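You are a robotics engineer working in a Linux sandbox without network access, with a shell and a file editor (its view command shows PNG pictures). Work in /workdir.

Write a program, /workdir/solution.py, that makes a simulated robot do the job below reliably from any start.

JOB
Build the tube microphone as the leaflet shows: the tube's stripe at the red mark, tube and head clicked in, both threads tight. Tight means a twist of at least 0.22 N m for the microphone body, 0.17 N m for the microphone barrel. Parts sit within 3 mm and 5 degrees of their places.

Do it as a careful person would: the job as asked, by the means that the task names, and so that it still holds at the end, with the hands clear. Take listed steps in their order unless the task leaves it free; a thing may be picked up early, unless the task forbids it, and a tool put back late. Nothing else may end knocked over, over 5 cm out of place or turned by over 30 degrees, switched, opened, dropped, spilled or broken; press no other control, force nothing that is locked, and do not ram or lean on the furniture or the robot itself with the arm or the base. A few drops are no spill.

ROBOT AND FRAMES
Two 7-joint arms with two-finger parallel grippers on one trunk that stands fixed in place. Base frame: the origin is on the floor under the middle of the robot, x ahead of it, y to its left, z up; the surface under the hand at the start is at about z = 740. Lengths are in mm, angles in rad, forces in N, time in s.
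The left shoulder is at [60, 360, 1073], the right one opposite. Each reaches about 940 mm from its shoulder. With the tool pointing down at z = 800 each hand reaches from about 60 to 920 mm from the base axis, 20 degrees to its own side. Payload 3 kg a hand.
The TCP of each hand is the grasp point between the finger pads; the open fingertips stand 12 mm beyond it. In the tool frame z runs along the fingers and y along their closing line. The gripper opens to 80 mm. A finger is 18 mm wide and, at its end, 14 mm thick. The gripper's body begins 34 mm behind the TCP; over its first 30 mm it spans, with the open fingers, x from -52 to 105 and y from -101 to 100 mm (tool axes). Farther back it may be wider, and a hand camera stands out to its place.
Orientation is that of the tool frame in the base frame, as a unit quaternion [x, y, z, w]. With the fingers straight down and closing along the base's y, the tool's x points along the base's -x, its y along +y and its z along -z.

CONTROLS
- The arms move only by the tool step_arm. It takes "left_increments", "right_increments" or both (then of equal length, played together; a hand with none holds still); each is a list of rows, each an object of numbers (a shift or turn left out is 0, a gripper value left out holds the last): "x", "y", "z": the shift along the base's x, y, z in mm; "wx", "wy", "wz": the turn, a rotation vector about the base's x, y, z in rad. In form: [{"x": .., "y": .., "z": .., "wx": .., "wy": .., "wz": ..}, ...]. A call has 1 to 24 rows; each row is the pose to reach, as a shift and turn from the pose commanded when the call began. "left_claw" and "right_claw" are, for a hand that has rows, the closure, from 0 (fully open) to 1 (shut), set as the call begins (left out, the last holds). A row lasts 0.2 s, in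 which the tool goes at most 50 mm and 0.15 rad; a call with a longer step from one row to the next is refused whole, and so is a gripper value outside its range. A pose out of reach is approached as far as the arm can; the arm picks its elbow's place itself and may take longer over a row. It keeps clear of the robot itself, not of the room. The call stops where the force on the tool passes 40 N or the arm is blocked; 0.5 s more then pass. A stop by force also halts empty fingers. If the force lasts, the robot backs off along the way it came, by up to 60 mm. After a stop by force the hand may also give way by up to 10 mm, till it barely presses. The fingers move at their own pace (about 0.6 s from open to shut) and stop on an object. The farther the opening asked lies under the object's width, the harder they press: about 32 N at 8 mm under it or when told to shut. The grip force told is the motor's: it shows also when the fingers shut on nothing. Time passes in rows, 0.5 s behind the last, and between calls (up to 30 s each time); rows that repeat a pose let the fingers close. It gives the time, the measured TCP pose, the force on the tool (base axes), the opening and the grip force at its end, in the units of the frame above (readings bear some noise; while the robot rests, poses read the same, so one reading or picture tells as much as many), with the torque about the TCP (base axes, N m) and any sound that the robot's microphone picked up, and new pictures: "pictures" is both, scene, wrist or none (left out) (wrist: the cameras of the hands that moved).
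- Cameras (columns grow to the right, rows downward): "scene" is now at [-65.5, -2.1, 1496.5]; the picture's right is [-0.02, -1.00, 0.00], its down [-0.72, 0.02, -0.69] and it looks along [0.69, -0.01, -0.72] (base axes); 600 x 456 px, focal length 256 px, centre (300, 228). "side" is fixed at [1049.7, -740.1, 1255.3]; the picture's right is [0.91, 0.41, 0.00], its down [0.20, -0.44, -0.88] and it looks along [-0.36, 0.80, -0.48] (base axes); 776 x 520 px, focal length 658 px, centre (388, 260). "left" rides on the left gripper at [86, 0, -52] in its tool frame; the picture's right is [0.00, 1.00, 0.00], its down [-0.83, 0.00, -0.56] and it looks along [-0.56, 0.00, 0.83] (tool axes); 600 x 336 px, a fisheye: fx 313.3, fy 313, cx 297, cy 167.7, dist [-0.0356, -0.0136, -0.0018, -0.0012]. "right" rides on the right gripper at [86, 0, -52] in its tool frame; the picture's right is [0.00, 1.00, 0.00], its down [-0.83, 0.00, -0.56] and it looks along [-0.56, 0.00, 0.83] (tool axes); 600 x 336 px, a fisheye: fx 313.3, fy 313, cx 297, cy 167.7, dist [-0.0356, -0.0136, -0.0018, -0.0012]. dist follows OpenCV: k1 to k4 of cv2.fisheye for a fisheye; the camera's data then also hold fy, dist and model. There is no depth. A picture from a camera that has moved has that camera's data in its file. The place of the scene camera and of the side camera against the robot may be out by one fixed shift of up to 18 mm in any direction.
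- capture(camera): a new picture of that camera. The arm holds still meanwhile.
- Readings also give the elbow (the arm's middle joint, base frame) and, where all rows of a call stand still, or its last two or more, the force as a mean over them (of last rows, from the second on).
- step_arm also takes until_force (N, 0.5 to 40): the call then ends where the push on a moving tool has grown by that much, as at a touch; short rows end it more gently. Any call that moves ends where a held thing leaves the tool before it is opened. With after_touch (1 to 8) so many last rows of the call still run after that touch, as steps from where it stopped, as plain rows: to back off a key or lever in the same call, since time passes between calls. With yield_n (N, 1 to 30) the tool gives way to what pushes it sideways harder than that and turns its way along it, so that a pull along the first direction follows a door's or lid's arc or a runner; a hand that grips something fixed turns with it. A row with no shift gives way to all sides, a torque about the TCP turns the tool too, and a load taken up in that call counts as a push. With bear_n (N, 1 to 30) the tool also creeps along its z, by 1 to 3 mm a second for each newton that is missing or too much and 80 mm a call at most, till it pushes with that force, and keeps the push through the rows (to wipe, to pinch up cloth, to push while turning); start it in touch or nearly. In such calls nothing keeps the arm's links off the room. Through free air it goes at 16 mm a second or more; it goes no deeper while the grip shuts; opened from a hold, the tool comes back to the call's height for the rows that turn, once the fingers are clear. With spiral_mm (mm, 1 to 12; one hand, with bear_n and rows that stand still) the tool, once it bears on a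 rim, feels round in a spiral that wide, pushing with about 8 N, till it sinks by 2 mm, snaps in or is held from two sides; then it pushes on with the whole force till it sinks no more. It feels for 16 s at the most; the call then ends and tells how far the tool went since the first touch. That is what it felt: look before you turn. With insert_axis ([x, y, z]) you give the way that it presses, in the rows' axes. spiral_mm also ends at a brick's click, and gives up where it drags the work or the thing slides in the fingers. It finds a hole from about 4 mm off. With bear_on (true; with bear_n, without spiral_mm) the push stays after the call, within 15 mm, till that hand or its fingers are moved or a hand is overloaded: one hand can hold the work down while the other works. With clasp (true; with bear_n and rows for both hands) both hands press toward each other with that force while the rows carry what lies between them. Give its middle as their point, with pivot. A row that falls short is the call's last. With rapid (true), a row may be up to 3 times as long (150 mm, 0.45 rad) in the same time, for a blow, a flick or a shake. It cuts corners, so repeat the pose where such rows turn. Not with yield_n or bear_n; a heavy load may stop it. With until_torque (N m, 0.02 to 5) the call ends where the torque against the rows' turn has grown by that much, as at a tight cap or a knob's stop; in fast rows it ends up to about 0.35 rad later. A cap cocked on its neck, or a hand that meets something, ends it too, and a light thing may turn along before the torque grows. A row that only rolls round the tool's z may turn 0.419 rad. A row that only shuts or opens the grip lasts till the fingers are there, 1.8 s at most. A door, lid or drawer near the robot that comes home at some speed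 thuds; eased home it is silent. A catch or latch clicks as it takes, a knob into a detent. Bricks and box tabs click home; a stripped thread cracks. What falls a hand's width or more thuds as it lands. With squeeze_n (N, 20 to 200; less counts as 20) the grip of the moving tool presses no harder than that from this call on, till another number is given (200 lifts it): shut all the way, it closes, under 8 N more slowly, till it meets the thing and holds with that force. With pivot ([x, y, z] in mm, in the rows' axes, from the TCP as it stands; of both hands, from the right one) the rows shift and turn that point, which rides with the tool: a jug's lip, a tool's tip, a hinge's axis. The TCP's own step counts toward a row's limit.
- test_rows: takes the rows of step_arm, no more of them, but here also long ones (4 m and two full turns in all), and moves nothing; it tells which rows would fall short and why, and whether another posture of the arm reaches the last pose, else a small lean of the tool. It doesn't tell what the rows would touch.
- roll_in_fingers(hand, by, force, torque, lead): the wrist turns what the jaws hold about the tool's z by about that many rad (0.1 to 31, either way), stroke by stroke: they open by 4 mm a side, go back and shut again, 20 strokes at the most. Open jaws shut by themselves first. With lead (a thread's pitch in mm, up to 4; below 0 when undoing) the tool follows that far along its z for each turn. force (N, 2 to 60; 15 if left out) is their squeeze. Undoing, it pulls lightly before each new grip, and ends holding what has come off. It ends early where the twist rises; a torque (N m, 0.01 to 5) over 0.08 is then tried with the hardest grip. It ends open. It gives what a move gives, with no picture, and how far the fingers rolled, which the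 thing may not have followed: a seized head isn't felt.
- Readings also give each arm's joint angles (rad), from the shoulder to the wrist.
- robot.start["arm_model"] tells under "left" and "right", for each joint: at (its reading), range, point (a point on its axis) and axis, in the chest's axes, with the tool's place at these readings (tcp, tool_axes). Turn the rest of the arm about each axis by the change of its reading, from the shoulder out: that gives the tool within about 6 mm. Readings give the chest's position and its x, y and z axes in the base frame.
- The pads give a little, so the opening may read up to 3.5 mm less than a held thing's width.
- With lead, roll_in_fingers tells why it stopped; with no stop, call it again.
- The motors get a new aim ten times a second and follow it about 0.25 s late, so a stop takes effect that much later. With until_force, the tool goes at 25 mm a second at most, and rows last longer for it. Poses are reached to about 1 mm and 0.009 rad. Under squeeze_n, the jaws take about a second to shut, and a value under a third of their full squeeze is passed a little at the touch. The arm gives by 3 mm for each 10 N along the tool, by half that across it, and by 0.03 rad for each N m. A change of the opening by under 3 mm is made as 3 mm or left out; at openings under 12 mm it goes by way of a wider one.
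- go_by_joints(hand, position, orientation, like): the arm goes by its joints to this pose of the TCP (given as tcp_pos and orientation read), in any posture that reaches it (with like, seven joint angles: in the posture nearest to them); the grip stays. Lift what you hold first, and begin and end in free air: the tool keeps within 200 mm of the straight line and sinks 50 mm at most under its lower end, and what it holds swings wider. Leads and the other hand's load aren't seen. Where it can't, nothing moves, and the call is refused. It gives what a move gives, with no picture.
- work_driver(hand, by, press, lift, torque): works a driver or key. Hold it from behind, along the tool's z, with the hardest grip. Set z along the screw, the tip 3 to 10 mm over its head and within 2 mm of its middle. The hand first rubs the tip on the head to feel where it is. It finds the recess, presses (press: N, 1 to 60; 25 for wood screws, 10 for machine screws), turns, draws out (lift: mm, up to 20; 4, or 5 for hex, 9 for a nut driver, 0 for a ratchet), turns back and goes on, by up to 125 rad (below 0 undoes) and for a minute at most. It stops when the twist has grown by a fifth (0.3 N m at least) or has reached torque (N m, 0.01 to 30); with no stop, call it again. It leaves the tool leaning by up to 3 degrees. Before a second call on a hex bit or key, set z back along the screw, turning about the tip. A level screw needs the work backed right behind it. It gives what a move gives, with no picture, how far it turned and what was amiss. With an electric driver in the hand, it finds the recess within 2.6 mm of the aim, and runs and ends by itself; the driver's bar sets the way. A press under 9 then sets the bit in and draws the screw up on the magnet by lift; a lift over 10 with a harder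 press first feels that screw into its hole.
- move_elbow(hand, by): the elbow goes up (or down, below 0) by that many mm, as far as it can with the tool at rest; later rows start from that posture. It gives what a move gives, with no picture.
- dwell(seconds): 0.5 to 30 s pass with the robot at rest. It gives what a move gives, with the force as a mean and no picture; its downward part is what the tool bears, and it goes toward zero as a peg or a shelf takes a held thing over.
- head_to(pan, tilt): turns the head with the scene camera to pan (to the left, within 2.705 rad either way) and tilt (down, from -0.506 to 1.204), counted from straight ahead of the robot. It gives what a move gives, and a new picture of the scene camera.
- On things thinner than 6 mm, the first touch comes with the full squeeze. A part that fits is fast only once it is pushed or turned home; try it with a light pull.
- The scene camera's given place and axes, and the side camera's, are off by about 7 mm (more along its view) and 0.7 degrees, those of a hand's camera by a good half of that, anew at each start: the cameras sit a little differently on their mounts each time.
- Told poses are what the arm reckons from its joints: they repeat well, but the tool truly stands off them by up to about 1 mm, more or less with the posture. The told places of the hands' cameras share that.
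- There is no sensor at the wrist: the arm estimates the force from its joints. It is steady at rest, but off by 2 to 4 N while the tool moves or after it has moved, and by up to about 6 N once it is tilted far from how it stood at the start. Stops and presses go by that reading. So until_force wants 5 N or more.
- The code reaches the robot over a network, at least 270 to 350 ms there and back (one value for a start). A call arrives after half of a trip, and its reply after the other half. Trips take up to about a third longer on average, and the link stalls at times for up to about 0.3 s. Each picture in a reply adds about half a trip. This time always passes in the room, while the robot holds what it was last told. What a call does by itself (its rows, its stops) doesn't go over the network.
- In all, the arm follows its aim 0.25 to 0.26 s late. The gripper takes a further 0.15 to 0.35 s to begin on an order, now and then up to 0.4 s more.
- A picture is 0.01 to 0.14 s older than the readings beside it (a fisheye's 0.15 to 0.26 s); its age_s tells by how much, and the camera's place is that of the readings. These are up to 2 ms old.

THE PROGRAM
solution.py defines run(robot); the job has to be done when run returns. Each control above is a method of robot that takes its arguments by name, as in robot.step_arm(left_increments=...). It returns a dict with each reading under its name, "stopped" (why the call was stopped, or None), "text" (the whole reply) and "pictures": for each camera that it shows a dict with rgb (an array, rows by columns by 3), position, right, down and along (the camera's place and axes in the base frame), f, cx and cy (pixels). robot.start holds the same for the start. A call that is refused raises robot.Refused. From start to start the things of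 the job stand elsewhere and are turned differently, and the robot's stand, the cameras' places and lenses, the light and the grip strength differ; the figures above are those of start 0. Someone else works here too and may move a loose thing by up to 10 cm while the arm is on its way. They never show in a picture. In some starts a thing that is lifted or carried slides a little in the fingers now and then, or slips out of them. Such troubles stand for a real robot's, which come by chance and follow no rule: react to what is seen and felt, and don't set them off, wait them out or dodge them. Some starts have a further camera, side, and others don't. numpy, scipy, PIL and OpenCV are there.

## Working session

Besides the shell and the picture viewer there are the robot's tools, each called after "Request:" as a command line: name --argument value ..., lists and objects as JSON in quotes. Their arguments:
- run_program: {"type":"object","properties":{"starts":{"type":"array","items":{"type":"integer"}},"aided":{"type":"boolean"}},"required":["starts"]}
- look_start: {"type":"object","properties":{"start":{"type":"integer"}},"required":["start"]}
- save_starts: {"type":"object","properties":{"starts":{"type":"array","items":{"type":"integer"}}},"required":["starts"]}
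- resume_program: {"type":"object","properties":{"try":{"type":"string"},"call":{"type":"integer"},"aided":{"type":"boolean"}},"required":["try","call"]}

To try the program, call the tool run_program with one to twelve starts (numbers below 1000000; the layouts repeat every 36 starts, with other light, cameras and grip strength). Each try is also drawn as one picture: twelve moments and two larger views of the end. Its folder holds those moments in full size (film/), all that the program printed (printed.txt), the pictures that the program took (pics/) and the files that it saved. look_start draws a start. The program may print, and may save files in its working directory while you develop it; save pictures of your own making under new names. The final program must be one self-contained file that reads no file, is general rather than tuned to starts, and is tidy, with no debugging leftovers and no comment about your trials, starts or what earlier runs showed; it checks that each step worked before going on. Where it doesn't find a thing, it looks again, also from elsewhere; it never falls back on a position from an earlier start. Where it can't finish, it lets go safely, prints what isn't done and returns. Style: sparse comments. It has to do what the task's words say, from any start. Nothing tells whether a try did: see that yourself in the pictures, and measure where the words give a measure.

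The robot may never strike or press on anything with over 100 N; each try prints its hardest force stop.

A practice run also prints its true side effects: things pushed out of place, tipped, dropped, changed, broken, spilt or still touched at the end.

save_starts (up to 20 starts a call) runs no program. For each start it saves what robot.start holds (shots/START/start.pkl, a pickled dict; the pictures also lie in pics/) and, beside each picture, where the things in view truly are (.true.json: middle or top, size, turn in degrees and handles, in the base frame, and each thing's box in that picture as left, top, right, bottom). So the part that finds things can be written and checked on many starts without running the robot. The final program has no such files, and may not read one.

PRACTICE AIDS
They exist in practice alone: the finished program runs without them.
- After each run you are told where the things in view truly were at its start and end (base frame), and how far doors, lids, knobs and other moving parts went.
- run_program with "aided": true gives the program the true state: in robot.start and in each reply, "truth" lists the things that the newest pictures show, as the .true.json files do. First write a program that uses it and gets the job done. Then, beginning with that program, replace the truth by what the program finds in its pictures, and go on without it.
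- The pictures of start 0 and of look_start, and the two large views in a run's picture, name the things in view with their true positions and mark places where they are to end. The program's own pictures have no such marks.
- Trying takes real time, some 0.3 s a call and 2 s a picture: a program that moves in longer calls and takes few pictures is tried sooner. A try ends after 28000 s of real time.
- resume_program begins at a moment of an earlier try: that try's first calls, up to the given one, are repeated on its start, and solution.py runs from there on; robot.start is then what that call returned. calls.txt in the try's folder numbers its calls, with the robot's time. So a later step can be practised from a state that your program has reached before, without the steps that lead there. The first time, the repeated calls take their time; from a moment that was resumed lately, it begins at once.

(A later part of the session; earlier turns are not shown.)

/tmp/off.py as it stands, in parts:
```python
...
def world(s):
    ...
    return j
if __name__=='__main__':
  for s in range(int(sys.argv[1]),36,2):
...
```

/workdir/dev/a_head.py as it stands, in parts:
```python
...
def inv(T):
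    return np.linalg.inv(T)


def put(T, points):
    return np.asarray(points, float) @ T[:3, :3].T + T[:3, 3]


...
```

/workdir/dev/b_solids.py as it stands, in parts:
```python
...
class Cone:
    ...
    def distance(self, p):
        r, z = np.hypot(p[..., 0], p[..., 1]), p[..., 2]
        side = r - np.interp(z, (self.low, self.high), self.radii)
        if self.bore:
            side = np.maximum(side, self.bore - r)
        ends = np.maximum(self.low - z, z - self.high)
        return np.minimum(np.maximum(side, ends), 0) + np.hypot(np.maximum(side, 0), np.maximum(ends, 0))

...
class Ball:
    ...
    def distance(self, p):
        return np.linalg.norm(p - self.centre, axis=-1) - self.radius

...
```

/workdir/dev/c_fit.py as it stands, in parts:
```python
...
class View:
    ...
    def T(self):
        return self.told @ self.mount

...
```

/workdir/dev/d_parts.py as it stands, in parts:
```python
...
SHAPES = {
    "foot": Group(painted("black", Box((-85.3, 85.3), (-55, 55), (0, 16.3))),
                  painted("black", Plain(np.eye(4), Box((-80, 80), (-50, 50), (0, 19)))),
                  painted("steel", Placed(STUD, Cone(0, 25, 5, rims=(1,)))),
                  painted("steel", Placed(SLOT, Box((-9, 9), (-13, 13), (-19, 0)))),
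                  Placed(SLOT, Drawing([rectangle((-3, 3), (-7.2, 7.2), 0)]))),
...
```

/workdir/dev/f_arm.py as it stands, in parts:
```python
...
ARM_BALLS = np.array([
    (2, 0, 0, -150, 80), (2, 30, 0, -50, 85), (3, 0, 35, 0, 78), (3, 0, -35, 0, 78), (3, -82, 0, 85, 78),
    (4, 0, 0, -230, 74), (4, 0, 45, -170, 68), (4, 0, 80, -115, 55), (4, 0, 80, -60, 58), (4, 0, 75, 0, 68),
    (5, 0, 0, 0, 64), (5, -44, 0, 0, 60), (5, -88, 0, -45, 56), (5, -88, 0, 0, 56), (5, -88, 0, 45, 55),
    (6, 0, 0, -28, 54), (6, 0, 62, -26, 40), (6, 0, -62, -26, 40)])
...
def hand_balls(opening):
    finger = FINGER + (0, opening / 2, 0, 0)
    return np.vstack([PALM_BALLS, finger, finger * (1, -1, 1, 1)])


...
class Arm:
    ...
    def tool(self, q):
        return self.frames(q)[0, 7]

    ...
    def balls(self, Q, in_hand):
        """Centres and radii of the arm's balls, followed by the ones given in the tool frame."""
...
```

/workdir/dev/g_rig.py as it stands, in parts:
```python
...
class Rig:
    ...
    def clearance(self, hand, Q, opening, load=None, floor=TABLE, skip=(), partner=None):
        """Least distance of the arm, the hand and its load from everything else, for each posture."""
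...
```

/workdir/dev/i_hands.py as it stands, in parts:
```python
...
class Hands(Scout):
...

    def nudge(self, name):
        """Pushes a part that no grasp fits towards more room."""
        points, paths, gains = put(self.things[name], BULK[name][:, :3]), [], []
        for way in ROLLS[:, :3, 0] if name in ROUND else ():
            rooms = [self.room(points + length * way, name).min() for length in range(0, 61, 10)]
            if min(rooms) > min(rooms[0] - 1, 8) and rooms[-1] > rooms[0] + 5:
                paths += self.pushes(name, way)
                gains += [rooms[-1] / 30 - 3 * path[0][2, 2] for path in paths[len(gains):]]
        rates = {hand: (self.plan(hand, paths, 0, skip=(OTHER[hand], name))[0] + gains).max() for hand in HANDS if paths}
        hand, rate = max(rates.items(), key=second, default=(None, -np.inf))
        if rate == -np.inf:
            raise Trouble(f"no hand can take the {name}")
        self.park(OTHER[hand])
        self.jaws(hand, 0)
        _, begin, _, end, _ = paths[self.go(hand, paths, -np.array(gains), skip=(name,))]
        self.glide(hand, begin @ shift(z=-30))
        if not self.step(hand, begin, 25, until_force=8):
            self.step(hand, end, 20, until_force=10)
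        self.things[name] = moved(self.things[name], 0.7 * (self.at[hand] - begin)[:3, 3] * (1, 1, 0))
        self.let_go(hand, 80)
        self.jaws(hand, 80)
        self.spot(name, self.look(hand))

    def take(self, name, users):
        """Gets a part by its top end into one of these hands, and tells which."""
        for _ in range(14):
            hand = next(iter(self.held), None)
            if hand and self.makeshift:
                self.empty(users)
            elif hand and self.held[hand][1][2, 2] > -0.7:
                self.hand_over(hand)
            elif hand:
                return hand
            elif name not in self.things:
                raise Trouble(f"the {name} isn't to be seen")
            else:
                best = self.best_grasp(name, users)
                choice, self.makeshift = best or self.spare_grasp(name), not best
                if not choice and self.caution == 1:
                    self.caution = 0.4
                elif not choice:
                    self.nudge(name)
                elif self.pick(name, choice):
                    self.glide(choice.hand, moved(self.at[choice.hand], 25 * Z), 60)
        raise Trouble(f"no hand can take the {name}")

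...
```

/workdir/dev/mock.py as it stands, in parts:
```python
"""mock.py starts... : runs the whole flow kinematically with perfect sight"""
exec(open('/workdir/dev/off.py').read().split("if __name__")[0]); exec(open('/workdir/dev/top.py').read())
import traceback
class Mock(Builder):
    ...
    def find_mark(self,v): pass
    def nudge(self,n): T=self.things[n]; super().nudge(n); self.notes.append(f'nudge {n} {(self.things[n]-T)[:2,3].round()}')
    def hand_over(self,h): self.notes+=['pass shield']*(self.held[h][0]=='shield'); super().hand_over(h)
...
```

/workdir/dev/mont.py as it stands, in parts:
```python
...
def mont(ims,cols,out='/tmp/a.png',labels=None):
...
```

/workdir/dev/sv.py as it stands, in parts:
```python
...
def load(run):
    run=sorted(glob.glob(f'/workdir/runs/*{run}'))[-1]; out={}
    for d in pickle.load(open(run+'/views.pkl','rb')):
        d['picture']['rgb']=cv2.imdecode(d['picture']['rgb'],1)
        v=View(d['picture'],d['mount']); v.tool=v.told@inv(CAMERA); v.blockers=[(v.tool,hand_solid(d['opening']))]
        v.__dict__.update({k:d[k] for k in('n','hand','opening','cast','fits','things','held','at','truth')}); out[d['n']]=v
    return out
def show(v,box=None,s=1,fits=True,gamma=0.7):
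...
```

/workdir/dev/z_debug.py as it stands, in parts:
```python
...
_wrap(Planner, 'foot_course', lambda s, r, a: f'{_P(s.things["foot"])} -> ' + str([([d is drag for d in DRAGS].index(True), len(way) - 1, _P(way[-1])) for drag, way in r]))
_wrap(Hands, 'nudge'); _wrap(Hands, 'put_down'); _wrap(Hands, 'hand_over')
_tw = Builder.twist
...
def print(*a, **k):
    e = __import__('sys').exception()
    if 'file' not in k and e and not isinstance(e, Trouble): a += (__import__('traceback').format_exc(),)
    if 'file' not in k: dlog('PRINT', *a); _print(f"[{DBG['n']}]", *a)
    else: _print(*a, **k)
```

View /tmp/a.png

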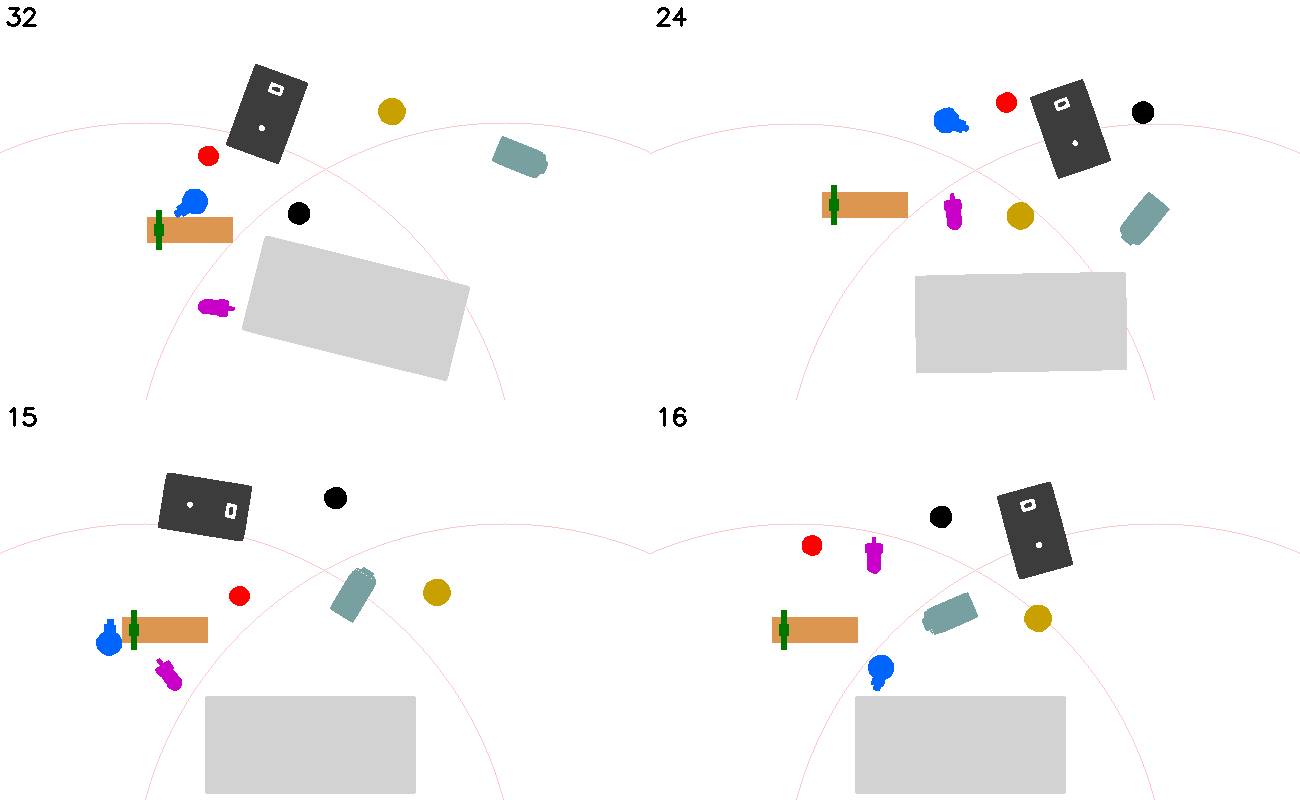

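```bash
cd /workdir/runs/038_start212; ls; sed -n 255,266p calls.txt | cut -c1-600; ls film | head -20; grep -v choose log.txt | awk -F'[][]' '$2>=260 && $2<=272' | sed -E 's/ +/ /g' | cut -c1-210
```

```text
calls.txt
cp_50_foot.pkl
cp_93_washer.pkl
film
film.png
log.txt
pics
printed.txt
solution.py
views.pkl
255 467.9 s go_by_joints
256 468.2 s capture
257 491.1 s go_by_joints
258 493.6 s go_by_joints
259 495.9 s go_by_joints
260 497.5 s go_by_joints
261 499.9 s go_by_joints
262 502.0 s go_by_joints
263 504.1 s go_by_joints
264 506.3 s go_by_joints
265 506.8 s capture
266 509.2 s go_by_joints
00_0s.png
01_81s.png
02_119s.png
03_222s.png
04_343s.png
05_562s.png
06_776s.png
07_1069s.png
08_1318s.png
09_1644s.png
10_1922s.png
11_2285s.png
[260] t498 go_by_joints left {} -> [461.1 360.3 902.1] F [-1.4 2.1 1.4] M [-0.12 -0.16 0.29] w 57.5 0.2 stopped (left hand): the force on the tool passed its limit at 77 N (the readings are from after the stop)
[260] PRINT Trouble with the washer: stopped (left hand): the force on the tool passed its limit at 77 N (the readings are from after the stop); the commanded pose is now the measured one.
[261] t500 go_by_joints left {} -> [459.7 344.9 896.7] F [ 0.5 0.9 -2. ] M [-0.24 0.34 0.05] w 57.5 0.1 
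[262] t502 go_by_joints left {} -> [455.1 353.7 888.1] F [ 1.3 -0.9 -1.1] M [ 0.05 0.27 -0.06] w 57.5 0.1 
[263] t504 go_by_joints left {} -> [473. 365.8 940.5] F [ 1.8 -0.4 -3. ] M [-0.05 0.38 0.08] w 57.5 0.1 
[264] t506 go_by_joints left {} -> [ 490.6 335.7 1080.8] F [-0.1 -1.6 -3.4] M [ 0.02 0.22 -0.15] w 57.5 0.1 
[265] t506 capture left {} -> [ 490.6 335.7 1080.8] F [-0.1 -1.6 -3.4] M [ 0.02 0.22 -0.15] w 57.5 0.1 
[266] t509 go_by_joints left {} -> [ 489.8 39.6 1080. ] F [ 0.2 0.8 -1.9] M [0.03 0.18 0.01] w 57.5 0.0 
[267] t509 capture left {} -> [ 489.8 39.6 1080. ] F [ 0.2 0.8 -1.9] M [0.03 0.18 0.01] w 57.5 0.0 
[268] t512 go_by_joints left {} -> [571.3 100.5 986.6] F [ 0.9 1.4 -0.5] M [-0.19 0.1 0.03] w 57.5 0.0 
[269] t514 go_by_joints left {} -> [640.4 93.5 977.1] F [-1.7 -0.1 -0.4] M [ 0.11 -0.06 0.03] w 57.5 0.1 
[270] t516 go_by_joints left {} -> [ 684.9 40. 1070.9] F [-0.4 0.2 -0.4] M [-0.21 0.2 0.09] w 57.5 0.0 
[271] t516 capture left {} -> [ 684.9 40. 1070.9] F [-0.4 0.2 -0.4] M [-0.21 0.2 0.09] w 57.5 0.0 
[272] t520 go_by_joints left {} -> [ 685.1 335.6 1070.6] F [ 1.7 -0.8 -0.3] M [0.04 0.21 0.13] w 57.5 0.1 
```

```bash
cd /workdir; cat > solution.py <<'EOF'
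def run(robot):
    s=robot.start
    print({k:v for k,v in s.items() if k.startswith('left')})
    robot.capture(camera='scene')
    robot.capture(camera='left')
EOF
```

```text
(no output)
```

Request:
resume_program --try "038_start212" --call 260

```text
start 212: the program ran to its end; ended at 499 s after 2 calls; force stops 1, the hardest at 77 N; side effects: tm shield is still touched; picture: runs/039_start212/film.png
truly, at the start (base frame, mm): microphone foot middle [822.0, 116.0, 762.0], turned -20.0 degrees; shock washer middle [623.0, 52.0, 747.0], turned -152.0 degrees; tube damper ring middle [738.0, 233.0, 746.0], turned -93.0 degrees; pop shield middle [590.0, 332.0, 852.0], turned 90.0 degrees; microphone body middle [827.0, -134.0, 764.0], turned 40.0 degrees; microphone tube middle [435.0, 218.0, 756.0], turned 53.0 degrees; microphone barrel middle [733.0, -393.0, 766.0], turned 68.0 degrees; capsule head middle [641.0, 269.0, 765.0], turned 125.0 degrees; leaflet middle [434.0, -62.0, 873.0], turned 76.0 degrees; drum head middle [440.0, -655.0, 809.0], turned -90.0 degrees
truly, at the end (base frame, mm): microphone foot middle [785.0, 170.0, 762.0], turned 40.0 degrees; shock washer middle [680.0, -60.0, 747.0], turned -152.0 degrees; tube damper ring middle [738.0, 233.0, 746.0], turned -93.0 degrees; pop shield middle [592.0, 324.0, 853.0], turned 90.0 degrees; microphone body middle [827.0, -134.0, 764.0], turned 40.0 degrees; microphone tube middle [435.0, 218.0, 756.0], turned 53.0 degrees; microphone barrel middle [733.0, -393.0, 766.0], turned 68.0 degrees; capsule head middle [641.0, 269.0, 765.0], turned 125.0 degrees; drum head middle [440.0, -655.0, 809.0], turned -90.0 degrees; leaflet middle [434.0, -62.0,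 873.0], turned 76.0 degrees
{'left_tcp_pos': [461.2, 360.4, 902.2], 'left_orientation': [0.783, 0.615, -0.09, -0.017], 'left_ft_force': [-1.4, 2.1, 1.4], 'left_moment': [-0.12, -0.16, 0.29], 'left_grip_width': 57.5, 'left_finger_force': 0.0, 'left_joint angles': [-0.885, -0.08, 0.869, 2.599, 0.206, 0.77, -1.993], 'left_elbow': [126.1, 341.0, 1392.2]}
```

```bash
cd /workdir/dev; ls ../runs/039_start212/pics ../runs/039_start212/film | head -20; cat > Tcol.py <<'EOF'
exec(open('/workdir/dev/off.py').read().split("if __name__")[0])
V=pickle.load(open('/workdir/runs/038_start212/views.pkl','rb')); v=[x for x in V if x['n']==265][0]
j=world(32); j.things=v['things']; print({k:T[:3,3].round() for k,T in j.things.items()})
q=np.array([-0.885, -0.08, 0.869, 2.599, 0.206, 0.77, -1.993])
print(j.arms['left'].tool(q).round(2))
print(j.clearance('left',[q],57.5,skip=('right',)))
c,r=j.arms['left'].balls([q],hand_balls(57.5)); d=SHAPES['shield'].distance(put(inv(j.things['shield']),c[0]))-r
for k in np.argsort(d)[:5]: print(k,d[k].round(1),c[0,k].round(),r[k])
print(len(ARM_BALLS), j.things['shield'])
EOF
python3 Tcol.py; python3 -c "
import cv2,glob
f=glob.glob('/workdir/runs/039_start212/pics/*scene.png')[-1]
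im=cv2.imread(f); cv2.imwrite('/tmp/a.png',cv2.resize(im[100:380,60:360],None,fx=3.5,fy=3.5,interpolation=cv2.INTER_CUBIC))"
```

```text
../runs/039_start212/film:
00_0s.png
01_19s.png
02_76s.png
03_94s.png
04_119s.png
05_169s.png
06_211s.png
07_248s.png
08_309s.png
09_361s.png
10_447s.png
11_499s.png

../runs/039_start212/pics:
298_scene.json
298_scene.png
299_left.json
299_left.png
{'leaflet': array([436., -64., 740.]), 'rack': array([590., 313., 740.]), 'shield': array([908.,   3., 750.]), 'foot': array([784., 168., 740.]), 'ring': array([738., 233., 740.]), 'barrel': array([ 753., -345.,  766.]), 'body': array([ 827., -135.,  740.]), 'washer': array([680., -60., 740.]), 'tube': array([413., 221., 758.]), 'head': array([649., 260., 765.])}
[[  0.23   0.96  -0.16 461.55]
 [  0.97  -0.24  -0.09 360.83]
 [ -0.12  -0.14  -0.98 901.95]
 [  0.     0.     0.     1.  ]]
[118.09]
28 306.5 [554. 322. 933.] 9.0
39 314.1 [559. 342. 930.] 9.0
63 316.6 [551. 332. 955.] 19.0
27 321.2 [536. 327. 935.] 9.0
50 322.6 [563. 361. 928.] 9.0
18 [[  0.02  -0.61  -0.79 907.69]
 [ -0.01  -0.79   0.61   2.84]
 [ -1.    -0.    -0.02 750.11]
 [  0.     0.     0.     1.  ]]
```

View /workdir/runs/039_start212/film.png

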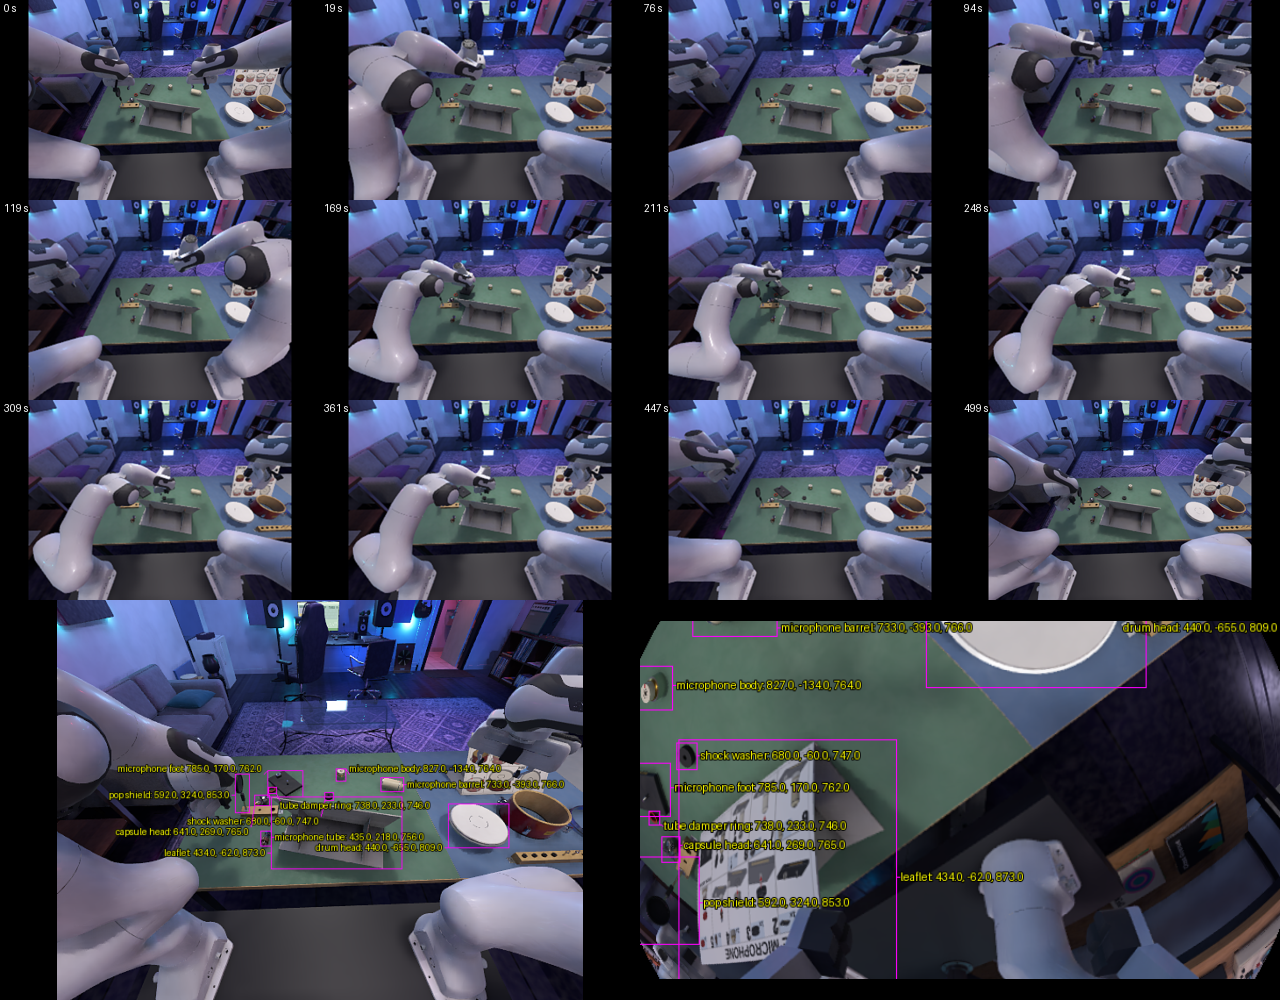

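```bash
cd /workdir/dev; cat Tfind.py ev.py sv.py; grep -E "best|fit shield|spot" ../runs/038_start212/log.txt | awk -F'[][]' '$2<=50' | cut -c1-150; cat c_fit.py
```

```text
exec(open('/workdir/dev/sv.py').read().split("if __name__")[0])
class R: Refused=Exception
class S(Scout):
    def overview(self,st):
        self.k+=1
        return list(self.V) if self.k==1 else []
    def note(self,name,T,q,d):
        if self.k==1: self.log.append(f'{name[:4]} {q:.2f}')
        return super().note(name,T,q,d)
for s in map(int,sys.argv[1:]):
    r=R(); r.start=start(s%36); j=S(r); j.k=0; j.log=[]
    if s>100: V=[v for v in load(f'020_start{s}').values()][:8]; V={h:[v for v in V if v.hand==h] for h in HANDS}
    else: V=survey_views(s)
    for h in HANDS:
        c=mat_colour(V[h]); find_mount(V[h])
        for v in V[h]: v.cast=c
    j.V=V['left']+V['right']
    j.find(("leaflet", "rack", "shield", "foot", *LOOSE))
    ab=[fit(SHAPES['shield'],j.things['rack']@shift(x,0,2),j.V,STANDING)[1] for x in (0,62)]
    print(s,len(j.V),' '.join(j.log),'absent',np.round(ab,2),flush=True)
"""errors of held-part and work fits in set_on views, in tool axes"""
import sys; sys.argv=sys.argv[:1]+sys.argv[1:]
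exec(open('/workdir/dev/sv.py').read().split("if __name__")[0])
MID={'washer':7,'body':24,'tube':22,'ring':6,'barrel':52,'head':-11.4,'shield':110}
def runs(pats):
    for p in pats:
        for r in sorted(glob.glob(f'/workdir/runs/{p}')):
            if os.path.exists(r+'/views.pkl'): yield os.path.basename(r)
def true_foot(t):
    f=t[NAMES['foot']]; return shift(*f['centre'][:2],740)@spin(Z,d2r(f['yaw']))
if __name__=='__main__':
  for r in runs(sys.argv[1:]):
    V=load(r); last={}
    for n,v in V.items():
        g=[f for f in v.fits if f[4]=='sight_work']
        if g and v.hand in v.held: last[v.held[v.hand][0]]=v
    for name,v in last.items():
        W=[f for f in v.fits if f[4]=='sight_work'][0][1]; H=[f for f in v.fits if f[4]=='<genexpr>']
        T=H[1][1] if H[1][2]>H[0][2]+.12 else H[0][1]
        R=v.tool[:3,:3]; t=v.truth
        eh=(put(T,MID[name]*Z)-t[NAMES[name]]['centre'])@R
        B=SLOT if name=='shield' else STUD
        ew=((W@B)[:3,3]-(true_foot(t)@B)[:3,3])@R
        print(r,f'{name:7}',v.hand[0],v.n,'held',eh,'work',ew,'rel',(eh-ew)[:2],'grip',(inv(v.tool)@T@shift(z=END_GRIP[name][0]))[:3,3],'tilt',t[NAMES[name]]['tilt'])
"""sv.py run_dir n1 n2 ... : show logged views with fits. n:x0,y0,x1,y1 crops"""
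exec(open('/workdir/dev/dv.py').read())
def load(run):
    run=sorted(glob.glob(f'/workdir/runs/*{run}'))[-1]; out={}
    for d in pickle.load(open(run+'/views.pkl','rb')):
        d['picture']['rgb']=cv2.imdecode(d['picture']['rgb'],1)
        v=View(d['picture'],d['mount']); v.tool=v.told@inv(CAMERA); v.blockers=[(v.tool,hand_solid(d['opening']))]
        v.__dict__.update({k:d[k] for k in('n','hand','opening','cast','fits','things','held','at','truth')}); out[d['n']]=v
    return out
def show(v,box=None,s=1,fits=True,gamma=0.7):
    im=(255*(v.picture['rgb'][...,::-1]/255)**gamma).astype('uint8')
    x0,y0,x1,y1=box or (0,0,*v.size)
    im=cv2.resize(im[y0:y1,x0:x1],None,fx=s,fy=s,interpolation=cv2.INTER_CUBIC)
    last={}
    for f in v.fits if fits else ():
        k=f[0],f[4]
        if f[4]!='settle' or k not in last or f[2]>last[k][2]: last[k]=f
    for i,f in enumerate(last.values()):
        for u in f[3]: cv2.circle(im,tuple(int(k) for k in ((u-(x0,y0)+.5)*s-.5)*16),10,[(0,255,255),(255,0,255),(255,255,0)][i%3],-1,cv2.LINE_AA,4)
    return im
if __name__=='__main__':
    os.system('rm -f /tmp/a.png')
    ims=[];lab=[];box=None;s=1;cols=2;fits=True
    for a in sys.argv[1:]:
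        if a.startswith('r'): V=load('start'+a[1:] if '_' not in a else a[1:])
        elif a.startswith('b'): box=tuple(map(int,a[1:].split(','))) if a[1:] else None
        elif a.startswith('s'): s=float(a[1:])
        elif a.startswith('c'): cols=int(a[1:])
        elif a=='n': fits=not fits
        else: ims.append(show(V[int(a)],box,s,fits)); lab.append(a)
    mont(ims,cols,labels=lab)
[24]    best leaflet q 0.41 [436.55 -61.67 740.  ] hd 76 tilt 0
[24]    best rack q 0.27 [589.86 299.81 740.  ] hd -90 tilt 0
[24]    best shield q 0.29 [605.78  32.92 748.57] hd 26 tilt 91
[24]    best foot q 0.60 [821.47 116.73 740.  ] hd -19 tilt 0
[24]    best ring q 0.49 [737.8  233.49 740.  ] hd 0 tilt 0
[24]    best barrel q 0.58 [ 753.09 -345.03  766.26] hd -112 tilt 90
[24]    best body q 0.48 [ 827.42 -134.3   740.  ] hd -5 tilt 0
[24]    best tube q 0.41 [413.89 220.39 757.87] hd -10 tilt 96
[24]    best head q 0.42 [647.49 259.47 765.64] hd -52 tilt 92
[24]    best washer q 0.66 [623.58  52.04 740.  ] hd 0 tilt 0
[47]    best leaflet q 0.40 [436.31 -64.19 740.  ] hd 76 tilt 0
[47]    best rack q 0.27 [590.37 313.14 740.  ] hd 136 tilt 0
[47]    best shield q 0.30 [907.69   2.84 750.11] hd 142 tilt 91
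[47]    best foot q 0.53 [821.6  116.58 740.  ] hd -20 tilt 0
[47]    best ring q 0.47 [738.03 233.37 740.  ] hd 0 tilt 0
[47]    best barrel q 0.56 [ 753.   -344.99  766.39] hd -112 tilt 90
[47]    best body q 0.47 [ 827.45 -134.14  740.  ] hd -5 tilt 0
[47]    best tube q 0.47 [414.46 220.91 757.92] hd -10 tilt 96
[47]    best head q 0.33 [649.39 259.6  765.56] hd 23 tilt 67
[47]    best washer q 0.63 [623.32  51.97 740.  ] hd 0 tilt 0
[50]    spot tube True [414.64 221.55 757.6 ] hd -7 tilt 96

# ---------------------------------------------------------------- pictures

class View:
    """A picture with its camera. `mount` corrects the camera's told pose."""

    def __init__(self, picture, mount=np.eye(4)):
        self.picture, self.mount = picture, mount
        u, _, vt = np.linalg.svd(np.c_[picture["right"], picture["down"], picture["along"]])
        self.told = pose(picture["position"], u @ vt)
        self.size = picture["rgb"].shape[1::-1]
        self.logs = cv2.GaussianBlur(np.log(picture["rgb"].astype(np.float32) + 12), (0, 0), 0.7)
        self.blockers = []

    @property
    def T(self):
        return self.told @ self.mount

    @property
    def eye(self):
        return self.T[:3, 3]

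    @cached_property
    def edges(self):
        """Strength of the edges across eight directions."""
        du, dv = (cv2.Sobel(cv2.GaussianBlur(self.logs, (0, 0), 0.7), -1, *order) / 8 for order in ((1, 0), (0, 1)))
        across = [contrast(du * np.float32(np.cos(a)) + dv * np.float32(np.sin(a))) for a in np.arange(8) * np.pi / 8]
        return np.array([cv2.GaussianBlur(np.sqrt(np.clip(c, 0.01, 0.12)), (0, 0), 0.9) for c in across])

    def pixels(self, c):
        p = self.picture
        r = np.hypot(c[..., 0], c[..., 1]) + 1e-9
        a = np.minimum(np.arctan2(r, c[..., 2]), 1.4)
        k = p.get("dist", ())
        scale = (np.tan(a) if p.get("model") != "fisheye" else
                 a * (1 + a ** 2 * np.polyval(k[::-1], a ** 2))) / r
        return np.stack([p["f"] * scale * c[..., 0] + p["cx"],
                         p.get("fy", p["f"]) * scale * c[..., 1] + p["cy"]], -1)

    def project(self, points):
        return self.pixels(put(inv(self.T), points))

    def within(self, uv, margin=3):
        centre = np.array(self.size) / 2
        return (abs(uv - centre) < centre - margin).all(-1) & (np.linalg.norm(uv - centre, axis=-1) < 310 - margin)


def sample(image, uv):
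    shape = uv.shape[:-1]
    flat = uv.reshape(-1, 2).astype(np.float32)
    grid = np.resize(flat, (len(flat) // 1024 + 1, 1024, 2))
    values = cv2.remap(image, grid, None, cv2.INTER_LINEAR)
    return values.reshape(grid.size // 2, -1)[:len(flat)].reshape(shape + image.shape[2:])


def contrast(change):
    """Strength of a step in log colour, with hue weighted over brightness."""
    grey = change.mean(-1, keepdims=True)
    return np.sqrt(grey[..., 0] ** 2 + 3 * ((change - grey) ** 2).sum(-1))


def visible_outline(view, shape, T, others=()):
    """Points of the shape's outline in its own frame, and their normals in the picture."""
    step = max(1.2, 3.5 * gap(view.T, T) / view.picture["f"])
    points, tangents = shape.outline(put(inv(T), view.eye), step)
    world = put(T, points)
    uv = view.project(world)
    along = view.project(put(T, points + 0.1 * tangents)) - uv
    keep = view.within(uv, 6)
    keep[keep] = seen(world[keep], view.eye, [(T, shape), *others, *view.blockers])
    return points[keep], unit(along[keep] + 1e-12) @ [[0, 1], [-1, 0]]


def nearest_edges(view, uv, normals, reach):
    """Pixels of the best edge along each normal, with weights."""
    offsets = np.arange(-reach - 1, reach + 1.01, 0.5)
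    across = uv[:, None] + normals[:, None] * offsets[:, None]
    sideways = (normals @ [[0, -1], [1, 0]])[:, None]
    profile = sum(sample(view.logs, across + k * sideways) for k in (-1.5, 0, 1.5)) / 3
    strength = contrast(profile[:, 2:] - profile[:, :-2])
    left, mid, right = strength[:, :-2], strength[:, 1:-1], strength[:, 2:]
    offsets = offsets[2:-2]
    merit = np.sqrt(mid) * (mid >= left) * (mid > right) * np.exp(-(offsets / reach) ** 2)
    pick = np.arange(len(uv)), merit.argmax(1)
    bend = np.minimum(left[pick] + right[pick] - 2 * mid[pick], -1e-6)
    offset = offsets[pick[1]] + np.clip((left[pick] - right[pick]) / bend / 4, -0.25, 0.25)
    weight = np.clip((mid[pick] - 0.02) / 0.06, 0, 1) * (merit[pick] > 0)
    return uv + normals * offset[:, None], weight


def nudge(d):
    return pose(d[:3], turn(d[3:]))


def edge_terms(view, shape, T, frame, reach, others):
    """Edge misfits, their weights, and their slopes by a nudge of the thing (in `frame`) and of the camera."""
    points, normals = visible_outline(view, shape, T, others)
    if len(points) == 0:
        return np.zeros(0), np.zeros(0), np.zeros((0, 6)), np.zeros((0, 6))
    world = put(T, points)
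    c = put(inv(view.T), world)
    uv = view.pixels(c)
    found, weight = nearest_edges(view, uv, normals, reach)
    misfit = ((found - uv) * normals).sum(1)
    slope = np.stack([((view.pixels(c + 0.01 * e) - uv) * normals).sum(1) / 0.01 for e in (X, Y, Z)], 1)
    local = slope @ view.T[:3, :3].T @ frame[:3, :3]
    weight = weight / (1 + (misfit / (0.3 * reach)) ** 2) ** 2
    return misfit, weight, np.c_[local, np.cross(put(inv(frame), world), local)], -np.c_[slope, np.cross(c, slope)]


def lock_on(shape, T, views, spread, frame, others):
    """Of many nudges, drawn ever nearer to the best so far, the one that lays the outline most on edges."""
    outlines = []
    for view in views:
        points, normals = visible_outline(view, shape, T, others)
        uv = view.project(put(T, points))
        slopes = np.stack([view.project(put(frame @ nudge(0.01 * step) @ inv(frame) @ T, points)) - uv
                           for step in np.diag(spread)]) / 0.01
        outlines.append((view, uv, slopes, np.round(bearing(normals.T) * 8 / np.pi).astype(int) % 8))
    count = max(sum(len(uv) for _, uv, *_ in outlines), 1)
    random, best = np.random.default_rng(0), np.zeros((1, 6))
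    for scale, keep in ((0.9, 30), (0.3, 12), (0.15, 5), (0.07, 2), (0.03, 1)):
        trials = np.vstack([best, random.choice(best, 700) + random.normal(0, scale, (700, 6))])
        scores = -0.001 * (trials ** 2).sum(1)
        for view, uv, slopes, directions in outlines:
            u, v = np.clip(uv + np.tensordot(trials, slopes, 1) + 0.5, 0, np.subtract(view.size, 1)).astype(int).T
            scores += view.edges[directions[:, None], v, u].sum(0) / count
        best = trials[np.argsort(-scores)[:keep]]
    return best[0]


def fit(shape, T, views, freedom, frame=None, others=()):
    """Fits a pose to the edges. `freedom` gives the spread of three shifts and three turns in `frame`.

    Returns the pose and the share of the outline that lies on edges.
    """
    spread, frame = np.array(freedom, float), shift(*T[:3, 3]) if frame is None else frame
    local, total = inv(frame) @ T, lock_on(shape, T, views, spread, frame, others)
    frame = frame @ nudge(total * spread)
    for reach in (4, 3, 2, 2):
        misfit, weight, slopes, _ = join(edge_terms(v, shape, frame @ local, frame, reach, others) for v in views)
        if len(misfit) < 12:
            return T, 0.0
        J = slopes * spread
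        trust = weight / (0.7 * reach) ** 2
        d = np.linalg.solve(J.T * trust @ J + np.eye(6), J.T @ (trust * misfit) - total)
        total, frame = total + d, frame @ nudge(d * spread)
    return frame @ local, np.mean((abs(misfit) < 1) * (weight > 0.1))


def calibrate(sightings, reaches=(8, 8, 6, 4, 3, 2, 2, 2)):
    """Fits one camera's mount together with things given as [shape, pose, freedom, views]."""
    views = [v for *_, group in sightings for v in group]
    spread = np.concatenate([[4, 4, 4, 0.008, 0.008, 0.008]] + [s[2] for s in sightings])
    total = np.zeros(len(spread))
    for reach in reaches:
        H, g = np.eye(len(spread)), -total
        for k, (shape, T, _, group) in enumerate(sightings):
            misfit, weight, own, camera = join(edge_terms(v, shape, T, shift(*T[:3, 3]), reach, ()) for v in group)
            J = np.zeros((len(misfit), len(spread)))
            J[:, :6], J[:, 6 * k + 6:6 * k + 12] = camera, own
            J *= spread
            trust = weight / (0.7 * reach) ** 2
            H, g = H + J.T * trust @ J, g + J.T @ (trust * misfit)
        d = np.linalg.solve(H, g)
        total = total + d
        steps = (d * spread).reshape(-1, 6)
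        mount = views[0].mount @ nudge(steps[0])
        for view in views:
            view.mount = mount
        for sighting, step in zip(sightings, steps[1:]):
            frame = shift(*sighting[1][:3, 3])
            sighting[1] = frame @ nudge(step) @ inv(frame) @ sighting[1]
    return mount
```

```bash
cd /workdir/dev; sed -i 's/def nudge(self, name)/def push_clear(self, name)/; s/self\.nudge(name)/self.push_clear(name)/' i_hands.py; sed -i "s/def nudge(self,n): T=self.things\[n\]; super().nudge(n)/def push_clear(self,n): T=self.things[n]; super().push_clear(n)/" mock.py; sed -i "s/_wrap(Hands, 'nudge')/_wrap(Hands, 'push_clear')/" z_debug.py; python3 - <<'EOF'
exec(open('/workdir/dev/sv.py').read().split("if __name__")[0])
V=load('038_start212'); ns=list(V)[:4]
ims=[show(V[n],None,1.3,False) for n in ns]
V=load('038_start200'); ims+=[show(V[n],None,1.3,True) for n in (31,34)]
mont(ims,2,labels=[str(n) for n in ns]+['200:31','200:34'])
EOF
```

```text
(no output)
```

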